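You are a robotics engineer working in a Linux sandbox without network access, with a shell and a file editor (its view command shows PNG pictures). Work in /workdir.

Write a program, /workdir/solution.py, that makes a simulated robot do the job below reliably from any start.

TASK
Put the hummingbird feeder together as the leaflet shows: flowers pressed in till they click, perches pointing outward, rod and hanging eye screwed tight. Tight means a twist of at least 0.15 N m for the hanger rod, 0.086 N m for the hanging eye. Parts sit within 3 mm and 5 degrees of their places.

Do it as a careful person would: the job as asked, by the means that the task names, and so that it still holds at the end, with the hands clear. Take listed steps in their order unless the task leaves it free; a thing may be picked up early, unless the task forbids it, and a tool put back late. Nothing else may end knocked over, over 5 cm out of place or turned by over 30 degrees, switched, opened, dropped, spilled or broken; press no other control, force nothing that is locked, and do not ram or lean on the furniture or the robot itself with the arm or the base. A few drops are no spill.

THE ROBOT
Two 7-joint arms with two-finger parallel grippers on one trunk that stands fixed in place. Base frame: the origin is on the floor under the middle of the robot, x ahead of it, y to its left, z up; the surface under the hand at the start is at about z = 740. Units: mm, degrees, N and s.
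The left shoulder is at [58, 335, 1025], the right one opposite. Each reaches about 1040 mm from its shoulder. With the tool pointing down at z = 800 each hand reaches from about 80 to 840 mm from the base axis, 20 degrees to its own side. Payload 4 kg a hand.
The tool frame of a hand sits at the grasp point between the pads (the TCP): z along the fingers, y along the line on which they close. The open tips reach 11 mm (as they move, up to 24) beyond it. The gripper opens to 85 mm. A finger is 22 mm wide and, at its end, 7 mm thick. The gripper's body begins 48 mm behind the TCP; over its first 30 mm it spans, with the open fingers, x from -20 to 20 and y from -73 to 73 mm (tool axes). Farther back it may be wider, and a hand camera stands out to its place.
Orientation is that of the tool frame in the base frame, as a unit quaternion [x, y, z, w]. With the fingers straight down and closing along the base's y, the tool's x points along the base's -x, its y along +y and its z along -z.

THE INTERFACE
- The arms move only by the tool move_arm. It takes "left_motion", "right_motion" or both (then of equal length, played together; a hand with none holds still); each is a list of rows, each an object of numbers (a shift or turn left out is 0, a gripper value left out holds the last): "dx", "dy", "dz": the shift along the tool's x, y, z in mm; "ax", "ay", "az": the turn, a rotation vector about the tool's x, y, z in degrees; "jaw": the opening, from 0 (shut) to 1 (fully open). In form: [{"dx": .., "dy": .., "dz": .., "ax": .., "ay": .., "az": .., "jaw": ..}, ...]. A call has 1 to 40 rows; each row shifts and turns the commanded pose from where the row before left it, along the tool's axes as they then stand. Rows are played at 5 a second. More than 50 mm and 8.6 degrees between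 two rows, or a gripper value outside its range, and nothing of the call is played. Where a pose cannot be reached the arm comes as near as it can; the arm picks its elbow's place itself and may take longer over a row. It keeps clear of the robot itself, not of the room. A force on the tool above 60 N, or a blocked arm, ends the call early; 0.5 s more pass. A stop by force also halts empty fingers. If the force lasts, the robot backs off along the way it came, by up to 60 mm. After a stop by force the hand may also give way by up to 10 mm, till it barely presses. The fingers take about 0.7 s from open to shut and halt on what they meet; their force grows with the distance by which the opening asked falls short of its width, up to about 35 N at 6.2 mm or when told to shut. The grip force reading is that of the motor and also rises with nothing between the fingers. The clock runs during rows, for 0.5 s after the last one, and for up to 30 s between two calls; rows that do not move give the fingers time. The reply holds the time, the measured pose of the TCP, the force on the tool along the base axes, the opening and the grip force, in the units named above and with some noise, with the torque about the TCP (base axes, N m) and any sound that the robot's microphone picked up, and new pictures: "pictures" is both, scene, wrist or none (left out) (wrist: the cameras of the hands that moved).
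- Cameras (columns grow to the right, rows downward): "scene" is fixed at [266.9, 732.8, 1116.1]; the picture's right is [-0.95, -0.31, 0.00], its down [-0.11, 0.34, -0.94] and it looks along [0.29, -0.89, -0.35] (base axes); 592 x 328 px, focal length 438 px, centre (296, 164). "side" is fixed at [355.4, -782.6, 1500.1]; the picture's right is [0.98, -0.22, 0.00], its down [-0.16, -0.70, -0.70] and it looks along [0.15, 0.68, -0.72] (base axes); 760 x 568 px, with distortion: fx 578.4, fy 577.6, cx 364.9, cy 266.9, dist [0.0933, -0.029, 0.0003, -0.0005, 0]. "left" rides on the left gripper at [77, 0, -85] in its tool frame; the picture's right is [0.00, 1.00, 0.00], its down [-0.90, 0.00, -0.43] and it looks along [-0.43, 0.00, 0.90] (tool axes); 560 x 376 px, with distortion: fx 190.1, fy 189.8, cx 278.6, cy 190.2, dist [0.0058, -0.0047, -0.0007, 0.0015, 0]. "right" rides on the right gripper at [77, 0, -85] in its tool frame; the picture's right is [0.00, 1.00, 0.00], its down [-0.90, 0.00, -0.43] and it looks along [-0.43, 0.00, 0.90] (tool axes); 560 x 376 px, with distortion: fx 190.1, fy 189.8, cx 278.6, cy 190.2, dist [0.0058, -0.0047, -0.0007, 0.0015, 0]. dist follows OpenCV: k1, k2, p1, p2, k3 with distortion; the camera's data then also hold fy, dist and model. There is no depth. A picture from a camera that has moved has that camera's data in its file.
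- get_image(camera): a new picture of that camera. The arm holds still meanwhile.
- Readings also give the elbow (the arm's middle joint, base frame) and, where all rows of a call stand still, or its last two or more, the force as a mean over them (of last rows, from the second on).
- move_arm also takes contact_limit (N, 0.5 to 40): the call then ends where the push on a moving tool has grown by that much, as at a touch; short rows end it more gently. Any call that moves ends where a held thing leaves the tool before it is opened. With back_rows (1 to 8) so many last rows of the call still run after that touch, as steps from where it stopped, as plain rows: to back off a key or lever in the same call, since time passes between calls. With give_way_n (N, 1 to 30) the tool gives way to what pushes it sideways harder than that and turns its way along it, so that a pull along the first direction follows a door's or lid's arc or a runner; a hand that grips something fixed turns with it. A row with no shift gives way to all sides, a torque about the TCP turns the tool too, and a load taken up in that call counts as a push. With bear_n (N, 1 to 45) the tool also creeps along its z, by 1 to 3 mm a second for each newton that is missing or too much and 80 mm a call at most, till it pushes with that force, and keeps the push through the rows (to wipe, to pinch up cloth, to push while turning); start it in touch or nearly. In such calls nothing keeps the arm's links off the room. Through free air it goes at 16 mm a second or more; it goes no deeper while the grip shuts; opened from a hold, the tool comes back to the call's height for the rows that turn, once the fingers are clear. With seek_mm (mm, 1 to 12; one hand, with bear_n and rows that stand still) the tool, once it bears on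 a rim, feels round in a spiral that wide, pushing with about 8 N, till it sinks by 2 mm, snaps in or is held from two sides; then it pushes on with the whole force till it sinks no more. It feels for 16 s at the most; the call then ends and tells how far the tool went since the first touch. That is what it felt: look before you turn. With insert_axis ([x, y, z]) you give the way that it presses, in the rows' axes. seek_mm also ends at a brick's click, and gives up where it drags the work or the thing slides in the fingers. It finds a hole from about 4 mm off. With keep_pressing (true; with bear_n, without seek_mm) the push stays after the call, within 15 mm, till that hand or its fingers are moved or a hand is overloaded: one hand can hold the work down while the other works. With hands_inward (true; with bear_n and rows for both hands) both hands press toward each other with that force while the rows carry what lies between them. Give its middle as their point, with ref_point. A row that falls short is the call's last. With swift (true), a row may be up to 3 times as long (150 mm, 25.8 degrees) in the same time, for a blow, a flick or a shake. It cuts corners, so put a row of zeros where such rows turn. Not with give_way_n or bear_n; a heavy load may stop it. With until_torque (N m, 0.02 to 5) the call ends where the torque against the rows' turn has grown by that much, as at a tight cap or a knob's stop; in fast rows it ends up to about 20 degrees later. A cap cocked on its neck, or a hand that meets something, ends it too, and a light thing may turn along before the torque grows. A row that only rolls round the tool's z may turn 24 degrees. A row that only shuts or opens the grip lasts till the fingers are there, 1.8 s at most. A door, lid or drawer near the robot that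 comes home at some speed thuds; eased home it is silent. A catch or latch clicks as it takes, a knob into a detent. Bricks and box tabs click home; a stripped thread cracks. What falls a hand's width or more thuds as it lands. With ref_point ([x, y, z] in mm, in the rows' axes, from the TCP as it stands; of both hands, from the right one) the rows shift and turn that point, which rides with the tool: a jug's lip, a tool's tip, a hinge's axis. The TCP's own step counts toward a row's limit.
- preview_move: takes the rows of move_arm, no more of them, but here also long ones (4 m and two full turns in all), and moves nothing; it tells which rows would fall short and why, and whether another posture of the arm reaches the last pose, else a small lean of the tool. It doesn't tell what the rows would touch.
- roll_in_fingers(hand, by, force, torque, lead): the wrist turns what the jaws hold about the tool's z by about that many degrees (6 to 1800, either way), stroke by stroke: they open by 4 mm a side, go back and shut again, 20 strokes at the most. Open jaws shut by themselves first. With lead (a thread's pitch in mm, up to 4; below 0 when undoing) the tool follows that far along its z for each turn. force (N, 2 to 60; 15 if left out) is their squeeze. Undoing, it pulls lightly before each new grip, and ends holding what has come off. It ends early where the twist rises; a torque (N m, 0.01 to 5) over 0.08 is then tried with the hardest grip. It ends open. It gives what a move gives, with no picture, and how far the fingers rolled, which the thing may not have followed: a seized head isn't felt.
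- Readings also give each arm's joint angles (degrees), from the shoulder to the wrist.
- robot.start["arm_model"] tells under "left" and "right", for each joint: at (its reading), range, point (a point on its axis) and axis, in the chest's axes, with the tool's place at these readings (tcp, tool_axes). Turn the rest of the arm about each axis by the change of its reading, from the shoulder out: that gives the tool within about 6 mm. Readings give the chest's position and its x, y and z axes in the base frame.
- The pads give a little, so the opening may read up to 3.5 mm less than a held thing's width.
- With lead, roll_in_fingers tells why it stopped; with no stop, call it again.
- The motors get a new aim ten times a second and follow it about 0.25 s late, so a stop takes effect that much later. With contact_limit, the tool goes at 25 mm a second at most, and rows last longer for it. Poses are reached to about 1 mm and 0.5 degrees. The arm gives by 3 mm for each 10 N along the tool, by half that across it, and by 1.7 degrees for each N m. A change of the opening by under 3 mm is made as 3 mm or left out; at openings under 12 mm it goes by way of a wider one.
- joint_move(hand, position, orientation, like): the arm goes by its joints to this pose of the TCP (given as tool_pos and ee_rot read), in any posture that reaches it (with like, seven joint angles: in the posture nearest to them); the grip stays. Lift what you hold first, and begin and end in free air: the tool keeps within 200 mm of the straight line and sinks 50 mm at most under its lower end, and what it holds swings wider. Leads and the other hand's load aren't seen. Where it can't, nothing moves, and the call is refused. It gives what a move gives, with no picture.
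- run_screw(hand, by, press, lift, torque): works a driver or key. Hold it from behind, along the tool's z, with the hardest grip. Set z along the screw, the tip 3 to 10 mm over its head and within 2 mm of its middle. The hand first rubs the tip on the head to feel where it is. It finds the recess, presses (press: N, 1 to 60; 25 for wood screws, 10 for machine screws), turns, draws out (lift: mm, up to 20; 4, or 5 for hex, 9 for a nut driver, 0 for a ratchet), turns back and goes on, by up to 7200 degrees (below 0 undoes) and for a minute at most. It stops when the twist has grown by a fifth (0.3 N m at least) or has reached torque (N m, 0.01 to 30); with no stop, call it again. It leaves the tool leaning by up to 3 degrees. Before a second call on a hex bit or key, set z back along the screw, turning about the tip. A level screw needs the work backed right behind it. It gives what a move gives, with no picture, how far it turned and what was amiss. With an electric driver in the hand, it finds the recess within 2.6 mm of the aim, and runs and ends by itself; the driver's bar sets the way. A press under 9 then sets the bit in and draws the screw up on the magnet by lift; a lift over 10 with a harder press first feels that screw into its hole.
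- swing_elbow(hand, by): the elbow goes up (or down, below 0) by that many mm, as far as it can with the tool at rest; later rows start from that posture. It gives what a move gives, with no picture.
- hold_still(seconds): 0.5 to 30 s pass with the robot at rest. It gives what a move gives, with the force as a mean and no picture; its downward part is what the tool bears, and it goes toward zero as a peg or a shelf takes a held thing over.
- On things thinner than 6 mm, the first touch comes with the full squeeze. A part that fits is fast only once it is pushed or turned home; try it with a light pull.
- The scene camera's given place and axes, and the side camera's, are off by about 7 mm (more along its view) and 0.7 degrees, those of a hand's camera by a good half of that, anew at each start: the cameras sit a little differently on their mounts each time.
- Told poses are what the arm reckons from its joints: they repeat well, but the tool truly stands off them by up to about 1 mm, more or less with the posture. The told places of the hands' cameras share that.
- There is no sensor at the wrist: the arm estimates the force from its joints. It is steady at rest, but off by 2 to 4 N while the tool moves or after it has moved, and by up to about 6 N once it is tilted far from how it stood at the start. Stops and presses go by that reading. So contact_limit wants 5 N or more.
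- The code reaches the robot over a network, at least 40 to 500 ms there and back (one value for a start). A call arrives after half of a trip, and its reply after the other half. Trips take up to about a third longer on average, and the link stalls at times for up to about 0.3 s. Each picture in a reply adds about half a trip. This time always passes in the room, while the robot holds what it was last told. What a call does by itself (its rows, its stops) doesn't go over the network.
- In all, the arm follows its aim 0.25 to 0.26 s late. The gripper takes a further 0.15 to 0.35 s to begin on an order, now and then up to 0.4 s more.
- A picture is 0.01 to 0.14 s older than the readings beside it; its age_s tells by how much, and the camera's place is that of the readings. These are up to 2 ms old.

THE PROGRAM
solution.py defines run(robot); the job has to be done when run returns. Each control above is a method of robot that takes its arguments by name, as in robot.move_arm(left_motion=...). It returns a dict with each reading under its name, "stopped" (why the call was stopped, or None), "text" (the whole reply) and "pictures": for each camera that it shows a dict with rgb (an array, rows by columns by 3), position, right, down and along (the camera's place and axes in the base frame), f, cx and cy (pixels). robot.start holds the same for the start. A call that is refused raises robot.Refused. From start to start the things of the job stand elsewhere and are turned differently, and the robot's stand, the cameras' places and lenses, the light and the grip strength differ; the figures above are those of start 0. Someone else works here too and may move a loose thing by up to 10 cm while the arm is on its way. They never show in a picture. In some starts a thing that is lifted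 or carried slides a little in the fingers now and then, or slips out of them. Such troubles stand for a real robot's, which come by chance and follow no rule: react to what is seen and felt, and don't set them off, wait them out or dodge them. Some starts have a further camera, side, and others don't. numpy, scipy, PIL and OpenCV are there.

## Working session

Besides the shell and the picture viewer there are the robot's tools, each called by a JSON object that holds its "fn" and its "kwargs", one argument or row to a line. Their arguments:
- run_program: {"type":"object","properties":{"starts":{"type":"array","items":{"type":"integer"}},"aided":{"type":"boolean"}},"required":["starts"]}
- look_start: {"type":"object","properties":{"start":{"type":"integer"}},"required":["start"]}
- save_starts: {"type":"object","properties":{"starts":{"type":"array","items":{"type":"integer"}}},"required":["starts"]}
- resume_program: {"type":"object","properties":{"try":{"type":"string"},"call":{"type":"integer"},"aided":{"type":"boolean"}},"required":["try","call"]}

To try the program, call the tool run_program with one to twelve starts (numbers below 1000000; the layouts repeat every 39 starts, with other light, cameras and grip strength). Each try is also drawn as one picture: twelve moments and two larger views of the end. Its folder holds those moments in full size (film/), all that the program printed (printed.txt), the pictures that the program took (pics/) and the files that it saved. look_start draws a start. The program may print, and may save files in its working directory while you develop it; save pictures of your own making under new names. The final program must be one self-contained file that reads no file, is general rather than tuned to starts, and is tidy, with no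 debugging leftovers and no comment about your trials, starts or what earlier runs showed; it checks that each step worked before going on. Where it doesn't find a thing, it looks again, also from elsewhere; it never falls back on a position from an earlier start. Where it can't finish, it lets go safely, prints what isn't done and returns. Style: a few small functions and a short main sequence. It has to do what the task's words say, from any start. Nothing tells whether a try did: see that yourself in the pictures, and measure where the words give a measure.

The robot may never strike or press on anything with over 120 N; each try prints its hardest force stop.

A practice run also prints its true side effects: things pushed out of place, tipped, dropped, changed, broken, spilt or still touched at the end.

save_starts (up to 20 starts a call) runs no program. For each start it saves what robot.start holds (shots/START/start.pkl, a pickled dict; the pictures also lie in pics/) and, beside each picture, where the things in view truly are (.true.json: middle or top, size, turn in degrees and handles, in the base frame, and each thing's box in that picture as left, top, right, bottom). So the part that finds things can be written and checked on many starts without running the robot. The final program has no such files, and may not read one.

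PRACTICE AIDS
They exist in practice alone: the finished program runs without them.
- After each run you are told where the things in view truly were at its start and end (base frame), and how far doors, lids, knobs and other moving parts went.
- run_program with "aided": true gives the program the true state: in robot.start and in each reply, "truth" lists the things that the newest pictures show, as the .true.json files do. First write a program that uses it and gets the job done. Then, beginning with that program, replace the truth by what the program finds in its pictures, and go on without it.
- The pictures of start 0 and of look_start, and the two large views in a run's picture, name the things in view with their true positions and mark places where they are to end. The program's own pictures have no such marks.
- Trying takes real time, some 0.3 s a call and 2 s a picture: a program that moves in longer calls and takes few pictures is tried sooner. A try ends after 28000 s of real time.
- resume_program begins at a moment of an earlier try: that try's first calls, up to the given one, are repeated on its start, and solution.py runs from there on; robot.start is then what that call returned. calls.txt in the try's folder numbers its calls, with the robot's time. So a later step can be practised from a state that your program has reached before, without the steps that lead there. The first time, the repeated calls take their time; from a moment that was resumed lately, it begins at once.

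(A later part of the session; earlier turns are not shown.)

```bash
cd /workdir && ls && wc -l see.py act.py && cat see.py
```

```text
P.json
P2.json
P3.json
__pycache__
act.py
build.py
core.py
dbg.py
dev.py
dry.py
ex1.py
ex2.py
ex3.py
ex4.py
ex5.py
ex6.py
ex7.py
ex8.py
ex9.py
exlib.py
lib0.py
lv.py
m1.py
m2.py
m3.py
mont.py
pics
pv.py
runs
see.py
shots
solution.py
start0
sv.py
t1.py
t10.py
t11.py
t12.py
t13.py
t14.py
t15.py
t2.py
t3.py
t4.py
t5.py
t6.py
t7.py
t8.py
t9.py
tab.py
v
  552 see.py
  727 act.py
 1279 total
"""Puts the hummingbird feeder together: cover, flowers, perches, washer, rod, moat and eye.

The parts are found by fitting models to their outlines in the pictures of the hand cameras.
Grasps and paths are planned over a height map of all that stands on the table.
Poses are 4 x 4 matrices in the base frame; a part's origin is the middle of its foot.
"""
from collections import namedtuple
from contextlib import suppress
from copy import copy
from functools import lru_cache
from itertools import product

import cv2
import numpy as np
from scipy.optimize import least_squares
from scipy.spatial import KDTree
from scipy.spatial.transform import Rotation

TABLE = 740.0
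UP = np.array([0.0, 0.0, 1.0])
norm, inverse = np.linalg.norm, np.linalg.inv


class Trouble(Exception):
    """A step did not work."""


# ---------------------------------------------------------------- geometry

def rot(axis, degrees):
    """Rotation matrix about 'x', 'y', 'z' or a unit vector."""
    if isinstance(axis, str):
        axis = np.eye(3)['xyz'.index(axis)]
    return cv2.Rodrigues(np.radians(degrees) * np.asarray(axis, float))[0]


def pose(place=(0, 0, 0), axes=np.eye(3)):
    frame = np.eye(4)
    frame[:3, :3], frame[:3, 3] = axes, place
    return frame


def apply(frame, points):
    return np.asarray(points, float) @ frame[:3, :3].T + frame[:3, 3]


def shifted(frame, shift):
    return pose(frame[:3, 3] + shift, frame[:3, :3])


def raised(frame, height):
    return shifted(frame, UP * height)


def twist(six):
    """The pose for a shift (mm) and a rotation vector (degrees)."""
    return pose(six[:3], cv2.Rodrigues(np.radians(np.asarray(six[3:], float)))[0])


def untwist(frame):
    return np.r_[frame[:3, 3], Rotation.from_matrix(frame[:3, :3]).as_rotvec(degrees=True)]


def heading(vector):
    return np.degrees(np.arctan2(vector[..., 1], vector[..., 0]))


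def angle(a, b):
    return np.degrees(np.arccos(np.clip(a @ b, -1, 1)))


def upright(frame):
    return frame[2, 2] > 0.99


def apart(a, b):
    """The level distance between two poses."""
    return norm(a[:2, 3] - b[:2, 3])


def lathe(*profile, at=(0, 0), sides=32):
    """Points of a convex body of revolution, given as (radius, height) pairs."""
    a = np.arange(sides) * 2 * np.pi / sides
    return np.concatenate([np.c_[at[0] + r * np.cos(a), at[1] + r * np.sin(a), np.full(sides, z)]
                           for r, z in profile])


def box(xs, ys, zs):
    return np.array(list(product(xs, ys, zs)), float)


def fourfold(*pieces):
    return [piece @ rot('z', 90 * k).T for k in range(4) for piece in pieces]


def torus(radius, thick, height, sides=16):
    """An upright ring in the x-z plane, as convex pieces."""
    section = lathe((thick, 0), at=(radius, 0), sides=8)
    cuts = [section @ rot('y', 360 * k / sides).T + [0, 0, height] for k in range(sides + 1)]
    return [np.r_[a, b] for a, b in zip(cuts, cuts[1:])]


# ---------------------------------------------------------------- the parts

SPINS = np.array([pose(axes=rot('z', yaw)) for yaw in range(0, 360, 10)])
ASLANT = range(-175, 180, 10)

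# A way to take a part: across `width` at `height` on its axis, the tips one of `depths` beyond that point.
# `yaws` turn the closing line about the part's axis, `leans` turn the tool about the closing line.
Grip = namedtuple('Grip', 'height width depths yaws leans', defaults=((90, 270), range(-180, 180, 10)))


class Part:
    """A shape of convex pieces that looks the same `fold` times in a turn about its axis.
    `rests` are the ways it can lie, as (tilt, spin); the first is half way between up and down."""

    def __init__(self, name, colour, pieces, grips=(), rests=(), fold=36, hue=None):
        self.name, self.colour, self.pieces, self.grips, self.hue = name, colour, pieces, grips, hue
        self.points = np.concatenate(pieces)
        self.radius = norm(self.points[:, :2], axis=1).max()
        self.middle = np.array([0, 0, self.points[:, 2].max() / 2])
        self.rests = [np.eye(3)] + [rot('x', tilt) @ rot('z', spin) for tilt, spin in rests]
        self.yaws = range(0, 360 // fold, 10)
        self.spins = SPINS[::36 // fold]

    def lying(self, axes, place, floor=TABLE):
        """The pose on a floor with these axes, the middle over a place."""
        return pose((*(place[:2] - (axes @ self.middle)[:2]), floor - (self.points @ axes[2]).min()), axes)


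BOWL = Part('bowl', 'white', [lathe((50, 0), (66, 11), (69.5, 24), (69.6, 37), sides=64),
                              lathe((3.7, 37), (3.7, 64), (2.7, 76), sides=12)],
            [Grip(52, 7.4, [11], leans=(0, -10, 10, -20, 20))])
COVER = Part('cover', 'red', [lathe((75.3, 0.5), (75.3, 10.8), sides=72), lathe((16, 11), (16, 29))]
             + fourfold(box((60, 97.9), (-9.5, 9.5), (6.1, 10.8)), box((83.2, 89.8), (-3.3, 3.3), (11, 26)),
                        lathe((9, 11), (9, 22), at=(47, 0), sides=12)),
             [Grip(21, 32, (8, 5), [45], (0, -10, 10, -20, 20))], fold=4)
FLOWER = Part('flower', 'gold', [lathe((2.8, 0), (3.8, 3), (3.8, 12), sides=12),
                                 lathe((12.3, 11), (12.7, 19), (12, 19.8))],
              [Grip(15.5, 25.4, (5, 3, 0))], [(90, 0), (50, 0), (180, 0)], hue=48)
PERCH = Part('perch', 'green', [box((-8, 8), (-8, 8), (0, 16)), box((8, 37), (-2.75, 2.75), (0.5, 5)),
                                lathe((1.3, -20.8), (2.65, -18.6), (2.65, 18.6), (1.3, 20.8), sides=10)
                                @ rot('x', 90).T + [37.5, 0, 2.65]],
             [Grip(9, 16, (6, 3, 0, -3), (0, 180)), Grip(11, 16, (4, 1, -2), leans=ASLANT)],
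             [(60, -90), (160, -90), (90, 16), (-90, -16), (90, 90)], fold=1)
WASHER = Part('washer', 'black', [lathe((12.4, 0), (12.9, 0.5), (12.9, 7.5), (12.4, 8))],
              [Grip(4, 25.8, (2, 0))], [(90, 0)])
ROD = Part('rod', 'gold', [lathe((11.4, 0), (12.4, 1), (12.4, 14.2), (11.4, 15.2)),
                           lathe((3.7, 15), (3.7, 87), sides=12), lathe((8.7, 87), (8.7, 90)),
                           lathe((2.7, 90), (2.7, 128.5), sides=12)],
           [Grip(109, 5.4, (16, 8), leans=range(-40, 41, 10)), Grip(45, 7.4, (7, 4))], [(93, 0)], hue=41)
MOAT = Part('moat', 'red', [lathe((24.2, 0), (26.9, 2.8), (26.9, 25.5), (26.2, 26.2), sides=48),
                            lathe((7, 26), (7, 30), sides=12)], [Grip(18, 53.8, [8])], [(90, 0), (169, 0)])
EYE = Part('eye', 'gold', [lathe((10.7, 0), (11.7, 1), (11.7, 12.6), (11.2, 13.2)),
                           lathe((8, 13), (5, 16), sides=12)] + torus(11.9, 2.1, 27.4),
           [Grip(27.4, 4.2, [10.4], [0], [0]), Grip(27.4, 28, (8, 4), leans=ASLANT), Grip(7, 23.4, (7, 4), leans=ASLANT)],
           [(90, 0), (90, 45), (90, -45), (90, 90), (108, 0)], fold=2, hue=41)
RACK = Part('rack', 'wood', [box((-115, 115), (-20, 20), (0, 6))]
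            + [lathe((8.7, 6), (8.7, 20), at=(x, 0), sides=12) for x in (-90, -30, 30, 90)], fold=2)
LEAFLET = Part('leaflet', 'white', [np.r_[box([k * 13.5], (-210, 210), [k * 26.5]),
                                          box([k * 13.5 + 13.5], (-210, 210), [k * 26.5 + 26.5])]
                                    for k in range(10)])
PADS = Part('pads', 'black', [box((-11, 9), (42.5 * side, 46 * side), (-2, 10)) for side in (1, -1)])
LOOSE = (COVER, BOWL, MOAT, PERCH, WASHER, ROD, EYE, FLOWER)

# Per colour: hue range, least saturation, and the mix of R, G and B that falls across its outline.
Colour = namedtuple('Colour', 'hues saturation mix')
COLOURS = {
    'red': Colour((-40, 12), 0.2, (1, -1, 0)),
    'wood': Colour((12, 31), 0.25, (1, 0, -1)),
    'gold': Colour((32, 66), 0.30, (0, 1, -1)),
    'green': Colour((75, 195), 0.10, (-1, 0, 0)),
    'white': Colour((195, 290), 0.07, (-0.7, 0, 1)),
    'black': Colour((-60, 300), 0.0, (-1, 0, 0)),
}


def tip_reach(gap):
    """How far the finger tips stand beyond the TCP at an opening."""
    return np.sqrt(57.15 ** 2 - (gap / 2 - 5.5) ** 2) - 32.5


def gripper_pieces(gap):
    """The gripper as convex pieces in the tool frame."""
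    tip, y = tip_reach(gap), gap / 2
    finger = [np.r_[box((-11, 11), (y, y + 7.5), (tip - 38, tip)), box((-8, 8), (y + 13,), (tip - 38, tip - 25))],
              box((-14, 14), (y + 1, y + 28), (tip - 55, tip - 38)),
              np.r_[box((-20, 20), (y, y + 14), (tip - 50, tip - 40)), box((-20, 20), (5, 20), (-90, -75))],
              np.r_[box((-14, 14), (y + 18, y + 31), (tip - 55, tip - 42)),
                    box((-14, 14), (y / 1.6 + 28, y / 1.6 + 47), (-95, -80))]]
    return finger + [piece * [1, -1, 1] for piece in finger] + [
        box((-20, 20), (-40, 40), (-70, -48)), lathe((40, -68), (40, -75), sides=16)]


# ---------------------------------------------------------------- pictures

CAMERA = pose((77, 0, -85), rot('y', -25.4) @ rot('z', 90))


def on_table(places):
    return (abs(places[..., 0] - 600) < 400) & (abs(places[..., 1] + 50) < 750)


class View:
    """An undistorted picture of a hand camera, in which the table is neutral grey."""

    def __init__(self, picture, mount, gap):
        self.focal = np.array([picture['f'], picture.get('fy', picture['f'])])
        self.centre = np.array([picture['cx'], picture['cy']])
        lens = np.array([[self.focal[0], 0, self.centre[0]], [0, self.focal[1], self.centre[1]], [0, 0, 1]])
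        self.shape = picture['rgb'].shape[:2]
        maps = cv2.initUndistortRectifyMap(lens, np.array(picture.get('dist', [0.0] * 5), float), None, lens,
                                           self.shape[::-1], cv2.CV_32FC1)
        rgb = cv2.remap(np.float32(picture['rgb']), *maps, cv2.INTER_CUBIC, borderMode=cv2.BORDER_REPLICATE)
        axes = Rotation.from_matrix(np.array([picture[k] for k in ('right', 'down', 'along')]).T).as_matrix()
        self.told = pose(picture['position'], axes)
        self.mount_at(mount)
        self.free = np.zeros(self.shape, bool)
        self.free[2:-2, 2:-2] = True
        self.hide(gripper_pieces(gap), self.told @ inverse(CAMERA))
        self.rgb = cv2.GaussianBlur(rgb / self.table_colour(np.maximum(cv2.blur(rgb, (5, 5)), 1)), (0, 0), 0.6)
        self.cache = {}

    def mount_at(self, mount):
        self.frame = self.told @ mount
        self.back = inverse(self.frame)

    def table_colour(self, rgb):
        """The table's colour at each pixel; its tint drifts smoothly with shade and glare."""
        pixels = np.indices(self.shape)[::-1].transpose(1, 2, 0)
        u, v = np.float32((pixels - self.centre) / self.shape[::-1] * 2).transpose(2, 0, 1)
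        terms = np.dstack([u ** 0, u, v, u * u, u * v, v * v])
        plain = self.free & (rgb.min(2) > 0.55 * rgb.max(2)) & (rgb.max(2) > 35) & (rgb[..., 2] < 0.97 * rgb[..., 0])
        plain = (plain & on_table(self.cast(pixels, TABLE)))[::6, ::6]
        plain |= plain.sum() < 60
        seen, basis = rgb[::6, ::6][plain], terms[::6, ::6][plain]
        tint = np.log(seen / seen[:, 1:2])
        drift = np.vstack([np.median(tint, 0), np.zeros((5, 3))])
        for _ in range(4):
            weighted = basis.T / (1 + (norm(tint - basis @ drift, axis=1) / 0.04) ** 4)
            drift = np.linalg.solve(weighted @ basis + np.diag([1e-3, 4, 4, 8, 8, 8]), weighted @ tint)
        return np.float32(np.median(seen[:, 1]) * np.exp(terms @ drift))

    def project(self, points):
        local = apply(self.back, points)
        return local[..., :2] / np.maximum(local[..., 2:], 8.0) * self.focal + self.centre

    def cast(self, pixels, height):
        """Where the rays through pixels meet the level plane at a height."""
        flat = (np.asarray(pixels, float) - self.centre) / self.focal
        ray = np.concatenate([flat, np.ones_like(flat[..., :1])], -1) @ self.frame[:3, :3].T
        return self.frame[:3, 3] + ray * (height - self.frame[2, 3]) / np.minimum(ray[..., 2:], -0.02)

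    def range(self, frame):
        return norm(frame[:3, 3] - self.frame[:3, 3])

    def paint(self, pieces, frame, fine=1, corner=(0, 0), shape=None):
        """A body's silhouette, in the whole picture or in a window of it."""
        mask = np.zeros(np.multiply(self.shape if shape is None else shape, fine), np.uint8)
        pixels = (self.project(apply(frame, np.concatenate(pieces))) - corner + 0.5) * fine - 0.5
        pixels = np.int32(np.round(np.clip(pixels, -2e3 * fine, 2e3 * fine) * 8))
        for piece in np.split(pixels, np.cumsum([len(piece) for piece in pieces])[:-1]):
            cv2.fillConvexPoly(mask, cv2.convexHull(piece), 1, shift=3)
        return mask

    def hide(self, pieces, frame):
        self.free &= cv2.dilate(self.paint(pieces, frame), np.ones((5, 5), np.uint8)) == 0

    def sample(self, layer, points):
        """A layer's values where points appear, and zero where they are out of sight."""
        u, v = np.moveaxis(np.int32(np.clip(self.project(points).round(), 0, np.subtract(self.shape[::-1], 1))), -1, 0)
        return layer[v, u] * self.free[v, u]

    def shows(self, part, frame):
        """The share of a part that is in sight."""
        return self.sample(self.free, apply(frame, part.points)).mean()

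    def mask(self, colour):
        if colour not in self.cache:
            hue, saturation, value = cv2.split(cv2.cvtColor(np.maximum(self.rgb, 1e-3), cv2.COLOR_RGB2HSV))
            (low, high), least, _ = COLOURS[colour]
            mask = ((hue - low) % 360 <= high - low) & (saturation >= least)
            if colour in ('green', 'black'):
                shade = value / cv2.blur(cv2.morphologyEx(value, cv2.MORPH_CLOSE, np.ones((71, 71))), (9, 9))
                green = (self.rgb[..., 1] > 1.15 * self.rgb[..., 0]) & (self.rgb[..., 1] > self.rgb[..., 2])
                mask &= shade < 0.85 if colour == 'green' else (shade < 0.5) & (saturation < 0.35) & ~green
            if colour == 'gold':  # shaded brass is as brown as wood, but comes in thin strips
                wide = cv2.dilate(cv2.morphologyEx(self.mask('wood'), cv2.MORPH_OPEN, np.ones((6, 6))), np.ones((9, 9)))
                mask |= self.mask('wood') > wide
            self.cache[colour] = np.uint8(mask & (value > (0.4 if colour == 'white' else 0.04)))
        return self.cache[colour]

    def layers(self, colour):
        """The colour's contrast channel and its softened mask."""
        if (colour, 'layers') not in self.cache:
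            self.cache[colour, 'layers'] = (self.rgb @ np.float32(COLOURS[colour].mix),
                                            cv2.GaussianBlur(np.float32(self.mask(colour)), (0, 0), 1.0))
        return self.cache[colour, 'layers']

    def patches(self, colour):
        """A label for each patch of a colour."""
        mask = self.mask(colour) & self.free
        return cv2.connectedComponents(cv2.morphologyEx(mask, cv2.MORPH_CLOSE, np.ones((3, 3))))[1] * mask

    def match(self, part, frame):
        """How well a part's silhouette and the patches of its colour under it cover each other."""
        labels, body = self.patches(part.colour), (self.paint(part.pieces, frame) > 0) & self.free
        both = body & (labels > 0)
        if not both.any():
            return 0.0
        share = both.sum() / (body | np.isin(labels, np.unique(labels[both]))).sum()
        red, green, blue = self.rgb[both].mean(0)
        return share * (1 - min(0.3, 0.03 * abs(60 * (green - blue) / (red - blue) - part.hue)) if part.hue else 1)


def outline(view, pieces, frame):
    """Points of a body's visible outline (in its own frame), their pixels and outward normals."""
    points, normals = [], []
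    for piece in pieces:
        pixels = view.project(apply(frame, piece))
        hull = cv2.convexHull(np.float32(pixels), returnPoints=False)[:, 0]
        sides = pixels[np.roll(hull, -1)] - pixels[hull]
        length = norm(sides, axis=1) + 1e-9
        along = np.arange(0.75, min(length.sum(), 3000), 1.5)
        k = np.searchsorted(np.cumsum(length), along)
        share = (1 - (np.cumsum(length)[k] - along) / length[k])[:, None]
        points.append(piece[hull[k]] * (1 - share) + piece[np.roll(hull, -1)[k]] * share)
        normals.append(sides[k][:, ::-1] * [1, -1] / length[k, None])
    points, normals = np.concatenate(points), np.concatenate(normals)
    pixels = view.project(apply(frame, points))
    keep = view.sample(view.free, apply(frame, points))
    if keep.any():
        corner = np.floor(pixels[keep].min(0)) - 4
        body = view.paint(pieces, frame, 3, corner, np.int32(pixels[keep].max(0) - corner + 5)[::-1])
        for out in (0.9, 2.2):
            probe = np.int32((pixels[keep] + out * normals[keep] - corner + 0.5) * 3)
            keep[keep] = body[probe[:, 1], probe[:, 0]] == 0
    return points[keep], pixels[keep], normals[keep]


def find_edges(view, colour, pixels, normals, span):
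    """How far along the normals the colour's edge lies, and whether there is one."""
    contrast, inside = view.layers(colour)
    steps = np.arange(-span - 2, span + 2.01, 0.5)
    where = np.float32(pixels[:, None] + steps[:, None] * normals[:, None])
    profile = cv2.remap(contrast, where, None, cv2.INTER_CUBIC, borderMode=cv2.BORDER_REPLICATE)
    member = cv2.remap(inside, where, None, cv2.INTER_LINEAR)
    fall = profile[:, 2:-4] - profile[:, 4:-2]
    rank = fall[:, 1:] * np.clip(member[:, 1:-6] - 0.6 * member[:, 7:], 0, 1) / (1 + (steps[4:-3] / span) ** 2)
    k, rows = rank[:, :-1].argmax(1) + 2, np.arange(len(pixels))
    fall = np.pad(fall, ((0, 0), (1, 1)), 'edge')
    k = np.clip(k + np.argmax([fall[rows, k + d] for d in (-1, 0, 1)], 0) - 1, 1, fall.shape[1] - 2)
    before, peak, after = (fall[rows, k + d] for d in (-1, 0, 1))
    nudge = np.clip(0.5 * (before - after) / np.minimum(before - 2 * peak + after, -1e-6), -1, 1)
    return steps[k + 2] + 0.5 * nudge, rank.max(1) > 0.008


def fit(sightings, place, spread, spans=(6, 4, 2.5, 1.5, 1.5)):
    """Move models onto their outlines. `sightings` are (view, part) pairs, and `place(x, k)` gives
    the pose in sighting k for the parameters x, which are expected within `spread` of zero.
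    Returns x and, for each sighting, the share of the outline that lies on an edge."""
    spread = np.asarray(spread, float)
    x, loose, support = np.zeros(len(spread)), spread > 0, np.zeros(len(sightings))
    for span in spans:
        slopes, misses = [np.zeros((0, loose.sum()))], [np.zeros(0)]
        for k, (view, part) in enumerate(sightings):
            points, pixels, normals = outline(view, part.pieces, place(x, k))
            if len(points) < 6:
                continue
            miss, seen = find_edges(view, part.colour, pixels, normals, span)
            support[k] = np.mean(seen & (abs(miss) < 1.3))
            slope = [((view.project(apply(place(x + 0.01 * unit, k), points)) - pixels) * normals).sum(1) / 0.01
                     for unit in np.eye(len(x))[loose]]
            slopes.append(np.transpose(slope)[seen])
            misses.append(miss[seen])
        slope, miss, step = np.concatenate(slopes), np.concatenate(misses), np.zeros(loose.sum())
        stiffness = spread[loose] ** -2
        for _ in range(4):
            weighted = slope.T / (1 + ((miss - slope @ step) / (0.45 * span)) ** 2)
            step = np.linalg.solve(weighted @ slope + np.diag(stiffness), weighted @ miss - stiffness * x[loose])
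        x[loose] += step
    return x, support


SLIDING, PROPPED = (9, 9, 0, 0, 0, 12), (9, 9, 6, 12, 12, 12)


def refine(views, part, frame, spread=SLIDING, axes=np.eye(3), **options):
    """Fit one part's pose; `spread` is its freedom along and about `axes` (mm, degrees)."""
    pivot = pose(apply(frame, part.middle), axes)
    rest = inverse(pivot) @ frame
    x, support = fit([(view, part) for view in views], lambda x, k: pivot @ twist(x) @ rest, spread, **options)
    return pivot @ twist(x) @ rest, support.mean()


# ---------------------------------------------------------------- finding things

class Thing:
    """A part somewhere, and how well the pictures bear that out."""

    def __init__(self, part, frame, score=1.0):
        self.part, self.frame, self.score = part, frame, score
        self.middle = apply(frame, part.middle)

    def clashes(self, other):
        return norm((self.middle - other.middle)[:2]) < (20 if self.part.colour == other.part.colour else 12)


def best(things):
    return max(things, key=lambda thing: thing.score)


def guesses(view, part, patch, floor):
    """Poses of a part on a floor that match a patch of pixels: the best for each way of lying."""
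    corner = np.maximum(patch.min(0) - 25, 0)
    shape = (np.minimum(patch.max(0) + 25, view.shape[::-1]) - corner)[::-1]
    free = view.free[corner[1]:, corner[0]:][:shape[0], :shape[1]]
    centre, found = patch.mean(0), []
    for rest in part.rests:
        matches = []
        for yaw in part.yaws if abs(rest[2, 2]) > 0.99 else range(0, 360, 20):
            frame = part.lying(rot('z', yaw) @ rest, view.cast(centre, floor + 12), floor)
            for _ in range(3):
                body = view.paint(part.pieces, frame, 1, corner, shape) & free
                area = body.sum()
                if not 0.3 < area / len(patch) < 3:
                    break
                both = body[tuple((patch - corner).T[::-1])].sum()
                matches.append(Thing(part, frame, both / (area + len(patch) - both)))
                drawn = np.argwhere(body).mean(0)[::-1] + corner
                frame = shifted(frame, view.cast(centre, floor + 12) - view.cast(drawn, floor + 12))
            if not matches:
                break
        found += [best(matches)] if matches else []
    return [thing for thing in found if thing.score > 0.4 and view.shows(part, thing.frame) > 0.6]


def confirm(views, guess, spread=SLIDING):
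    """Fit a guess to the nearest views that show it, and rate the result."""
    part, frame = guess.part, guess.frame
    views = sorted((view for view in views if view.shows(part, frame) > 0.6), key=lambda view: view.range(frame))[:3]
    if not views:
        return Thing(part, frame, 0)
    frame, support = refine(views, part, frame, spread)
    score = np.median([view.match(part, frame) for view in views]) * (0.5 + 0.5 * support) + 0.04 * upright(frame)
    if spread is PROPPED:
        sunk = max(TABLE - apply(frame, part.points)[:, 2].min(), 0)
        frame, score = raised(frame, sunk), score - 0.07 - 0.03 * sunk - (len(views) < 2)
    return Thing(part, frame, score)


def detect(view, views, parts, known):
    """The things that explain the coloured patches of a view, borne out by `views`."""
    things = []
    decks = [(apply(thing.frame, thing.part.pieces[0])[:, 2].max(), view.paint(thing.part.pieces[:1], thing.frame))
             for thing in known if thing.part in (COVER, RACK)]
    for colour in dict.fromkeys(part.colour for part in parts):
        labels = view.patches(colour)
        areas = np.bincount(labels.ravel())
        for thing in known:
            if thing.part.colour in (colour, 'white'):
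                labels[cv2.dilate(view.paint(thing.part.pieces, thing.frame), np.ones((7, 7))) > 0] = 0
        for label in np.flatnonzero(np.bincount(labels.ravel(), minlength=len(areas))[1:] > 20 + 0.1 * areas[1:]) + 1:
            patch = np.argwhere(labels == label)[:, ::-1]
            if not on_table(view.cast(patch.mean(0), TABLE + 30)):
                continue
            floors = [TABLE] + [floor for floor, deck in decks if deck[labels == label].mean() > 0.5]
            rivals = [guess for part in parts if part.colour == colour
                      for floor in floors for guess in guesses(view, part, patch, floor)]
            rivals = [confirm(views, guess) for guess in sorted(rivals, key=lambda guess: -guess.score)[:6]]
            if rivals and len(views) > 1 and best(rivals).score < 0.8:
                rivals += [confirm(views, rival, PROPPED) for rival in sorted(rivals, key=lambda rival: -rival.score)[:3]]
            things += [best(rivals)] if rivals else []
    return [thing for thing in things if thing.score > 0.45]


def gather(views, parts, known, expected=()):
    """The things that the views show besides the known ones; of rival readings the best is kept."""
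    things = []

    def enter(thing):
        rivals = [other for other in things + known if thing.clashes(other)]
        if all(thing.score > other.score and other not in known for other in rivals):
            things[:] = [other for other in things if other not in rivals] + [thing]

    for thing in (confirm(views, thing) for thing in expected):
        if thing.score > 0.45:
            enter(thing)
    for view in views:
        for thing in detect(view, views, parts, known + [thing for thing in things if thing.score > 0.85]):
            enter(thing)
    return things


def find_leaflet(views):
    """The leaflet's pose: the one that covers most paper and least else."""
    probes = box((-1.5, -0.5, 0.5, 1.5, 3, 5), np.linspace(-272.5, 272.5, 23), [0])
    probes = probes @ [[13.5, 0, 26.5], [0, 1, 0], [0, 0, 0]]
    inside = (probes[:, 0] > 0) & (abs(probes[:, 1]) < 210)
    probes[:, 2] = np.maximum(probes[:, 2], 0)
    frames = [pose((x, y, TABLE), rot('z', yaw))
              for x, y, yaw in product(range(650, 1000, 15), range(-300, 301, 25), range(-20, 21, 5))]
    points = np.array([apply(frame, probes) for frame in frames])
    paper = sum(view.sample(np.int32(view.mask('white') | view.mask('red')), points) for view in views)
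    other = sum(np.int32(view.sample(view.free, points)) for view in views) - paper
    votes = np.where(inside, paper - 2 * other, -paper).sum(1)
    return refine(views, LEAFLET, frames[np.argmax(votes)], (20, 20, 0, 0, 0, 4), spans=(16, 12, 8, 5, 3))[0]


def find_edge(views):
    """The x at which the table begins."""
    xs = np.arange(150, 450, 10)
    points = box(xs, range(-400, 401, 20), [TABLE]).reshape(len(xs), -1, 3)
    beyond = sum(view.sample(np.int32(view.mask('wood') | view.mask('black') | view.mask('white')) - 0.5, points)
                 for view in views).sum(1)
    return xs[beyond >= 0].max(initial=150) + 10


def pads_seen(view):
    """The pixel at which a view shows the middle between the open pads."""
    view, tool = copy(view), view.told @ inverse(CAMERA)
    view.free = np.pad(np.ones(np.subtract(view.shape, 2), bool), 1)
    return view.project(refine([view], PADS, tool, (5, 5, 5, 0, 0, 0), tool[:3, :3], spans=(5, 3, 2, 1.5))[0][:3, 3])


def calibrate(views, known):
    """Find how a camera sits on its mount: its views have to agree on where things stand,
    and to show the fingers where they are."""
    seen = [(view, thing) for view in views for thing in detect(view, [view], LOOSE, known)
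            if upright(thing.frame) and thing.score > 0.6 and view.shows(thing.part, thing.frame) > 0.8]
    column = None
    for tolerance in (30, 8):
        middles = np.array([thing.middle for _, thing in seen])
        pixels = [view.project(middle) for (view, _), middle in zip(seen, middles)]
        weight = np.array([(250 / view.range(thing.frame)) ** 2 * thing.score for view, thing in seen])
        same = np.array([[a.part is b.part and apart(a.frame, b.frame) < tolerance for _, b in seen] for _, a in seen])
        average = same * weight ** 2 / (same @ weight ** 2)[:, None]

        def misfit(six):
            for view in views:
                view.mount_at(twist(six))
            places = np.array([view.cast(pixel, z) for (view, _), pixel, z in zip(seen, pixels, middles[:, 2])])
            middle = views[0].project((views[0].told @ inverse(CAMERA))[:3, 3])[0]
            return np.r_[((places - average @ places)[:, :2] * weight[:, None]).ravel(),
                         six / [30, 30, 50, 2, 2, 2], [middle - (column or middle)] * 20]

        six = least_squares(misfit, np.zeros(6), loss='soft_l1', f_scale=0.4).x
        misfit(six)
        column = np.median([pads_seen(view)[0] for view in views])
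        seen = [(view, confirm([view], Thing(thing.part, shifted(thing.frame, view.cast(pixel, middle[2]) - middle))))
                for (view, thing), pixel, middle in zip(seen, pixels, middles)]
    return twist(six)
```

```bash
cd /workdir && sed -n 1,380p act.py
```

```text
from see import *  #DBG
from dbg import log  #DBG

# ---------------------------------------------------------------- room to move

def filled(pieces, spacing):
    """Points that fill convex pieces."""
    points = [np.concatenate(pieces)]
    for piece in pieces:
        corners = piece[::len(piece) // 32 + 1]
        share = np.linspace(0, 1, int(np.ptp(piece, axis=0).max() / spacing) + 2)[:, None, None, None]
        points.append((corners[:, None] * share + corners * (1 - share)).reshape(-1, 3))
    points = np.concatenate(points)
    return points[np.unique(points // spacing, axis=0, return_index=True)[1]]


@lru_cache(None)
def hand_shape(*gaps):
    """Points of the finger ends and of the rest of the hand, at these openings."""
    pieces = [gripper_pieces(gap) for gap in gaps]
    ends = [piece for each in pieces for piece in (each[0], each[4])]
    rest = [piece for each in pieces for piece in each[1:4] + each[5:-1]]
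    rest += [lathe((46, -85), (46, -360), sides=12), box((30, 102), (-24, 24), (-125, -72)),
             box((0, 90), (-48, 48), (-215, -140))]
    return np.r_[np.concatenate(ends), filled(ends, 4)], filled(rest, 11)


class Terrain:
    """Height maps of things on the table, in which they are grown by 2, 6, 12 and 24 mm."""

    def __init__(self, things):
        heights, self.maps = np.full((900, 650), TABLE, np.float32), []
        pieces = [apply(thing.frame, piece) for thing in things for piece in thing.part.pieces]
        for piece in sorted(pieces, key=lambda piece: piece[:, 2].max()):
            cv2.fillConvexPoly(heights, cv2.convexHull(self.cells(piece)), piece[:, 2].max())
        for size in (3, 5, 7, 13):
            heights = cv2.dilate(heights, cv2.getStructuringElement(cv2.MORPH_ELLIPSE, (size, size)))
            self.maps.append(heights)

    @staticmethod
    def cells(points):
        return np.int32(np.clip(points[:, :2] / 2 + (0.5, 450.5), 0, (649, 899)))

    def depths(self, points):
        """How far points reach down into each map."""
        u, v = self.cells(points).T
        return np.array([(heights[v, u] - points[:, 2]).max() for heights in self.maps])

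    def crowding(self, tool, width):
        """A cost for how close the hand comes to things; infinite if it would touch them."""
        ends, rest = (self.depths(apply(tool, points)) for points in hand_shape(width, width + PLAY))
        hits = (ends > -0.8) | (rest[[1, 2, 3, 3]] > -5)
        return np.inf if hits[0] else hits[1:] @ (4, 2, 1)

    def cheapest(self, tools, costs, width, limit):
        """The least cost under a limit among tool poses once crowding is added, and its index."""
        lowest = (tools[:, 2, :3] @ hand_shape(width, width + PLAY)[0].T).min(1) + tools[:, 2, 3]
        costs, index = np.where(lowest < TABLE + 0.8, np.inf, costs), None
        for k in np.argsort(costs):
            if costs[k] >= limit:
                break
            cost = costs[k] + self.crowding(tools[k], width)
            if cost < limit:
                limit, index = cost, k
        return limit, index


def open_ground(things, places):
    """How far each place is from the nearest thing."""
    points = np.concatenate([apply(thing.frame, filled(thing.part.pieces, 10)) for thing in things])
    return KDTree(points[:, :2]).query(places[:, :2])[0]


# ---------------------------------------------------------------- the hands

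DOWN = np.diag([-1.0, 1.0, -1.0])
ROW = ('dx', 'dy', 'dz', 'ax', 'ay', 'az')
PLAY = 12  # how much wider than a part the fingers open
WRIST, FOREARM, UPPER_ARM = 309.5, 314.0, 421.0


def lean(tools):
    return np.degrees(np.arccos(np.clip(-tools[..., 2, 2], -1, 1)))


class Hand:
    """One arm. `aim` is its commanded pose, `tool` the measured one, `load` what it holds."""

    def __init__(self, robot, name):
        self.robot, self.name, self.side = robot, name, 1 if name == 'left' else -1
        self.shoulder = np.add(robot.start['chest position'], robot.start['arm_model'][name]['point'][1])
        self.mount, self.load, self.heard = np.eye(4), None, ''
        self.read(robot.start)
        self.aim = self.tool

    def read(self, reply):
        self.reply, self.gap = reply, reply[self.name + '_finger_gap']
        self.tool = pose(reply[self.name + '_tool_pos'], Rotation.from_quat(reply[self.name + '_ee_rot']).as_matrix())
        self.heard += str(reply.get('heard', ''))

    def view(self):
        return View(self.reply['pictures'][self.name], self.mount, self.gap)

    def arm(self, tools):
        """The line from the shoulder to the wrist."""
        return tools[..., :3, 3] - WRIST * tools[..., :3, 2] - self.shoulder

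    def roll(self, tools):
        """How far the tool is turned from having its camera toward the shoulder, the way the wrist can."""
        x, z = tools[..., :3, 0], tools[..., :3, 2]
        return (self.side * (heading(z * x[..., 2:] / (z[..., 2:] - 1.000001) - x) - heading(self.arm(tools))) + 10) % 360 - 10

    def stance(self, place, roll, slant=(0, 0)):
        """The tool pose at a place with this roll, leaning by the rotation vector `slant`."""
        frame = twist(np.r_[place, slant, 0])
        return frame @ pose(axes=rot('z', heading(self.arm(frame @ pose(axes=DOWN))) + self.side * roll) @ DOWN)

    def strain(self, tools):
        """A cost for how awkward tool poses are; infinite where they are out of reach."""
        arm = self.arm(tools)
        span, wrist = norm(arm, axis=-1), arm + self.shoulder
        pitch = np.arcsin(arm[..., 2] / span) - np.arccos(np.clip(
            (span ** 2 + FOREARM ** 2 - UPPER_ARM ** 2) / (2 * FOREARM * span), -1, 1))
        ahead = (arm[..., :2] * tools[..., :2, 2]).sum(-1) / norm(arm[..., :2], axis=-1)
        bend = np.degrees(np.arccos(np.clip(np.cos(pitch) * ahead + np.sin(pitch) * tools[..., 2, 2], -1, 1)))
        skew = np.degrees(abs(tools[..., 2, 1]))
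        slack = np.min([(720 - span) / 40, (span - 290) / 60, (105 - bend) / 15, (bend - 12) / 20,
                        (168 - 0.7 * lean(tools) - abs(self.roll(tools) - 180)) / 25, (64 - lean(tools)) / 5,
                        (wrist[..., 0] - 200) / 50, (wrist[..., 1] * self.side + 300) / 50, 20 - skew], axis=0)
        return np.where(slack < 0, np.inf, 2 * np.maximum(1 - slack, 0) + 0.06 * lean(tools) + 0.15 * skew)

    def within_reach(self, tool):
        """The pose, moved level toward or away from the shoulder as far as the arm needs."""
        arm = self.arm(tool)
        level = np.clip(norm(arm[:2]), *np.sqrt(np.maximum(np.square([285, 724]) - arm[2] ** 2, 200 ** 2)))
        return shifted(tool, arm * (1, 1, 0) * (level / norm(arm[:2]) - 1))

    def between(self, start, goal, step=44, turn=7.6):
        """The poses of the rows that lead from one pose to another."""
        ends = [np.r_[tool[:3, 3], self.roll(tool), np.cross(-UP, tool[:3, 2])[:2]
                      * lean(tool) / max(norm(tool[:2, 2]), 1e-9)] for tool in (start, goal)]
        count = int(max(norm(goal[:3, 3] - start[:3, 3]) / step, abs(ends[1][3] - ends[0][3]) / turn)) + 1
        while True:
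            way = [self.within_reach(self.stance(s[:3], s[3], s[4:])) for s in np.linspace(*ends, count + 1)[1:]]
            steps = np.array([untwist(inverse(a) @ b) for a, b in zip([start] + way, way)])
            if count > 99 or max(norm(steps[:, :3], axis=1).max() / step, norm(steps[:, 3:], axis=1).max() / turn) < 1.1:
                return way
            count += 1

    def play(self, rows, look=False, **options):
        """Run rows; tells whether a touch ended them."""
        for k in range(0, len(rows), 40):
            if look and k + 40 >= len(rows):
                options['pictures'] = 'wrist'
            self.read(self.robot.move_arm(**{self.name + '_motion': rows[k:k + 40]}, **options))
            for row in rows[k:k + 40]:
                self.aim = self.aim @ twist([row.get(key, 0) for key in ROW])
            error, stopped = untwist(inverse(self.aim) @ self.tool), self.reply['stopped']
            log(self, 'play', len(rows), options, error)  #DBG
            if 'bear_n' in options and not stopped:
                self.aim = self.tool @ pose((0, 0, 0.3 * max(self.reply[self.name + '_force'][2], 0)))
            elif stopped or norm(error) > 2:
                self.aim = self.tool
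            else:
                self.aim = self.aim @ twist(0.3 * error)
            if stopped and 'left the tool' in stopped:
                self.load = None
                raise Trouble('a part slipped out of the fingers')
            if stopped and 'contact_limit' in options:
                return True
            if stopped and 'seek_mm' not in options or 'out of reach' in self.reply['text']:
                raise Trouble(stopped or 'a pose was out of reach')
        return False

    def go(self, *goals, gap=None, **options):
        """Move through poses, pausing at each; an empty hand moves faster."""
        options.setdefault('swift', not self.load and 'contact_limit' not in options)
        way = [self.aim]
        for goal in goals:
            if norm(untwist(inverse(way[-1]) @ goal)) > 0.3:
                way += self.between(way[-1], goal, *(70, 16) * options['swift'])
                way += way[-1:]
        rows = [dict(zip(ROW, untwist(inverse(a) @ b).tolist())) for a, b in zip(way, way[1:])] + [{}]
        if gap is not None:
            rows[0]['jaw'] = gap / 85
        return self.play(rows, **options)

    def lower(self, goal):
        """Move gently until a touch; tells how far above the goal the tool stays."""
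        self.go(goal, contact_limit=6)
        return self.tool[2, 3] - goal[2, 3]

    def jaws(self, gap, **options):
        self.play([{'jaw': gap / 85}], **options)

    def bear(self, force, rows, **options):
        """Run rows while pressing, then take the push away; tells the tool's height under the push."""
        self.play(rows, bear_n=force, **options)
        height = self.tool[2, 3]
        self.play([{'dz': -0.3 * force}, {}])
        return height


# ---------------------------------------------------------------- planning

# A part's pose in the tool frame, with the opening that gives it and a cost for how insecure that is.
Hold = namedtuple('Hold', 'width height frame cost')
# A pose for a part, with the cost of going on from there. `lean` limits the tool's lean, and `roll` is
# the wrist's roll from the middle of its range with which a part that is screwed on has to arrive.
Goal = namedtuple('Goal', 'frame cost seat lean roll', defaults=(0, None, 64, np.nan))
Plan = namedtuple('Plan', 'cost hand thing hold start goal')


@lru_cache(None)
def holds(part):
    """The ways to hold a part in which the hand touches it only where it is meant to."""
    body, found = filled(part.pieces, 2 + part.radius // 20), []
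    for grip in part.grips:
        tip = tip_reach(grip.width)
        for yaw, tilt, depth, side in product(grip.yaws, grip.leans, grip.depths, (0, -4, 4, -7, 7)):
            axes = rot('z', yaw) @ rot('y', tilt) @ DOWN
            frame = inverse(pose(UP * grip.height - axes @ (side, 0, tip - depth), axes))
            x, y, z = apply(frame, body).T
            beside = abs(y) - grip.width / 2
            fingers = (abs(x) < 12) & (z < tip + 1) & (beside > 0.7) & ((beside < 22) | (z < tip - 34))
            if (tilt or not side) and not np.any(fingers | (abs(x) < 22) & (z < -46)):
                found.append(Hold(grip.width, grip.height, frame, 0.08 * side ** 2 + 0.5 * (grip.depths[0] - depth)))
    return found


def plan(hand, thing, terrain, goals):
    """The cheapest way for a hand to take a thing to one of the goals."""
    options, now = holds(thing.part), hand.roll(hand.aim)
    rolls_along = thing.part is EYE and not upright(thing.frame)  # closing fingers take its ring at any spin
    starts = thing.frame @ (SPINS if rolls_along else thing.part.spins)
    grasps = inverse([hold.frame for hold in options])[:, None]
    picks = starts @ grasps
    taking = (hand.strain(picks) + 0.004 * abs(hand.roll(picks) - now) + norm(thing.middle - hand.aim[:3, 3]) / 200
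              + [[hold.cost] for hold in options])
    usable = np.flatnonzero(taking.min(1) < np.inf)
    frames, costs, _, leans, rolls = zip(*goals)
    puts = np.array(frames) @ grasps[usable]
    roll = hand.roll(puts)
    putting = (np.where(lean(puts) > leans, np.inf, hand.strain(puts)) + costs
               + np.where(np.isnan(rolls), 0.003 * abs(roll - now), 0.2 * abs((roll - 180) * hand.side - rolls)))
    least, chosen = taking[usable].min(1) + putting.min(1), Plan(np.inf, *[None] * 5)
    for k in np.argsort(least):
        if least[k] >= chosen.cost:
            break
        hold = options[usable[k]]
        take, i = terrain.cheapest(picks[usable[k]], taking[usable[k]], hold.width, chosen.cost - putting[k].min())
        put, j = terrain.cheapest(puts[k], putting[k], hold.width, chosen.cost - take if i is not None else 0)
        if j is not None:
            chosen = Plan(take + put, hand, thing, hold, starts[i], goals[j])
    return chosen


# ---------------------------------------------------------------- the bench

# A step of the leaflet. Seats are poses on the cover. Coming down, the part meets the feeder `entry`
# above its seat and comes to rest `proud` above it.
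Step = namedtuple('Step', 'part seats entry proud finish lean roll', defaults=(36, np.nan))
Load = namedtuple('Load', 'plan frame seen')
UNDER_COVER = pose((0, 0, -29))


class Bench:
    """What stands on the table, and the moves that keep clear of it."""

    def __init__(self, robot):
        self.hands = [Hand(robot, 'left'), Hand(robot, 'right')]
        self.hand = self.hands[0]
        self.fixed, self.loose, self.mounted = [], [], []
        self.feeder, self.edge, self.searches = None, 0, 0

    def known(self):
        return self.fixed + [Thing(part, self.feeder @ seat) for part, seat in self.mounted]

    def things(self, without=None):
        return self.known() + [thing for thing in self.loose if thing is not without]

    def use(self, hand):
        if hand is not self.hand:
            self.park()
        self.hand = hand

    def park(self):
        self.travel(self.hand.stance((380, 480 * self.hand.side, 990), np.clip(self.hand.roll(self.hand.aim), 15, 320)))

    def headroom(self, tools, gap=None):
        """The height at which the hand and its load pass all things at each of these poses."""
        hand, terrain = self.hand, Terrain(self.things())
        body = np.concatenate(hand_shape(round(hand.gap), round(gap or hand.gap)))
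        if hand.load:
            body = np.r_[body, apply(hand.load.frame, filled(hand.load.plan.thing.part.pieces, 8))]
        return max(tool[2, 3] + terrain.depths(apply(tool, body))[-1] for tool in tools) + 18

    def travel(self, goal, **options):
        """Go up as far as needed, across, and down to the goal."""
        start = self.hand.aim
        height = self.headroom([start] + self.hand.between(start, goal, 20, 7), options.get('gap'))
        self.hand.go(*(raised(tool, max(0, height - tool[2, 3])) for tool in (start, goal)), goal, **options)

    def look(self, tool, **options):
        """A view from the nearest free pose above this one."""
        tool = self.hand.within_reach(tool)
        self.travel(raised(tool, max(0, self.headroom([tool], options.get('gap')) - tool[2, 3])), look=True, **options)
        return self.hand.view()

    def viewpoint(self, thing, axes):
        """The tool pose with these axes from which the camera sees a thing clear of the fingers."""
        radius = thing.part.radius
        return pose(thing.middle - axes @ (35 + 0.3 * radius, 0, 50 + radius + thing.part.middle[2]), axes)

    def sweep(self, inner=520, outer=690, roll=15):
        """Views of the whole table from both hands."""
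        views = {}
        for hand in self.hands:
            self.use(hand)
            stances = [hand.stance((inner, 120 * hand.side, 920), roll + 95 * k) for k in range(4)]
            stances += [hand.stance((outer, 400 * hand.side, 930), 200, (0, -10)),
                        hand.stance((380, 480 * hand.side, 990), roll + 90)]
            views[hand] = [self.look(stance, gap=85) for stance in stances]
        return views

    def survey(self):
        """Calibrate the cameras and find everything on the table."""
        first = {hand: hand.view() for hand in self.hands}
        self.hand = self.hands[1]
        views = {hand: views + [first[hand]] for hand, views in self.sweep().items()}
        every = sum(views.values(), [])
        self.fixed = [Thing(LEAFLET, find_leaflet(every))]
        for hand in self.hands:
            hand.mount = calibrate(views[hand], self.fixed)
            log(hand, 'mount', untwist(hand.mount))  #DBG
        self.fixed, self.edge = [Thing(LEAFLET, find_leaflet(every))], find_edge(every)
        self.fixed += sorted(gather(every, (RACK,), self.fixed), key=lambda rack: rack.score)[-1:]
        self.notice(every)

    def notice(self, views):
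        """Bring the loose things up to date where these views show them well."""
        shown = [thing for thing in self.loose if any(
            view.range(thing.frame) < 330 and view.shows(thing.part, thing.frame) > 0.8 for view in views)]
        self.loose = [thing for thing in self.loose if thing not in shown]
        parts = [part for part in LOOSE if part in (FLOWER, PERCH) or part not in dict(self.mounted)]
        self.loose += gather(views, parts, self.things(), shown)
        log(self.hand, 'notice', [thing for thing in self.loose if thing not in shown], self.fixed)  #DBG

    def base(self):
        """The part that shows where the feeder stands, and its seat."""
        return self.mounted[min(1, len(self.mounted) - 1)]

    def refit(self, view):
        """Measure where the feeder stands."""
        (part, seat), load = self.base(), self.hand.load
        if load:
            view = copy(view)
            view.free = view.free.copy()
            view.hide(load.plan.thing.part.pieces, self.hand.tool @ load.frame)
        frame, support = refine([view], part, self.feeder @ seat, (8, 8, 0, 0, 0, 5 * (part is COVER)),
                                spans=(8, 5, 3, 2, 1.5))
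        log(self.hand, 'refit', untwist(inverse(self.feeder @ seat) @ frame), support)  #DBG
        if support < 0.55:
            raise Trouble('the feeder is not where it stood')
        self.feeder = frame @ inverse(seat)

    def sits(self, thing, seat):
        """Whether a thing is on a seat, if not yet home."""
        off = inverse(self.feeder @ seat) @ thing.frame
        return norm(off[:2, 3]) < 3.5 and abs(off[2, 3]) < 7 and upright(off) and (
            thing.part is not PERCH or abs(heading(off[:3, 0])) < 7)

    def spin(self, view):
        """By how much the tabs have turned since the feeder was measured, within a quarter turn."""
        tabs = np.concatenate(fourfold(box((84, 90, 95), (-6, 0, 6), [11])))
        hit = 2 * np.int32(view.mask('red') | view.mask('green')) - 1
        return max(range(-45, 45), key=lambda yaw: view.sample(hit, apply(self.feeder, tabs @ rot('z', yaw).T)).sum())

    def find_feeder(self, views):
        """Find the feeder in views from afar, in case it has been moved."""
```

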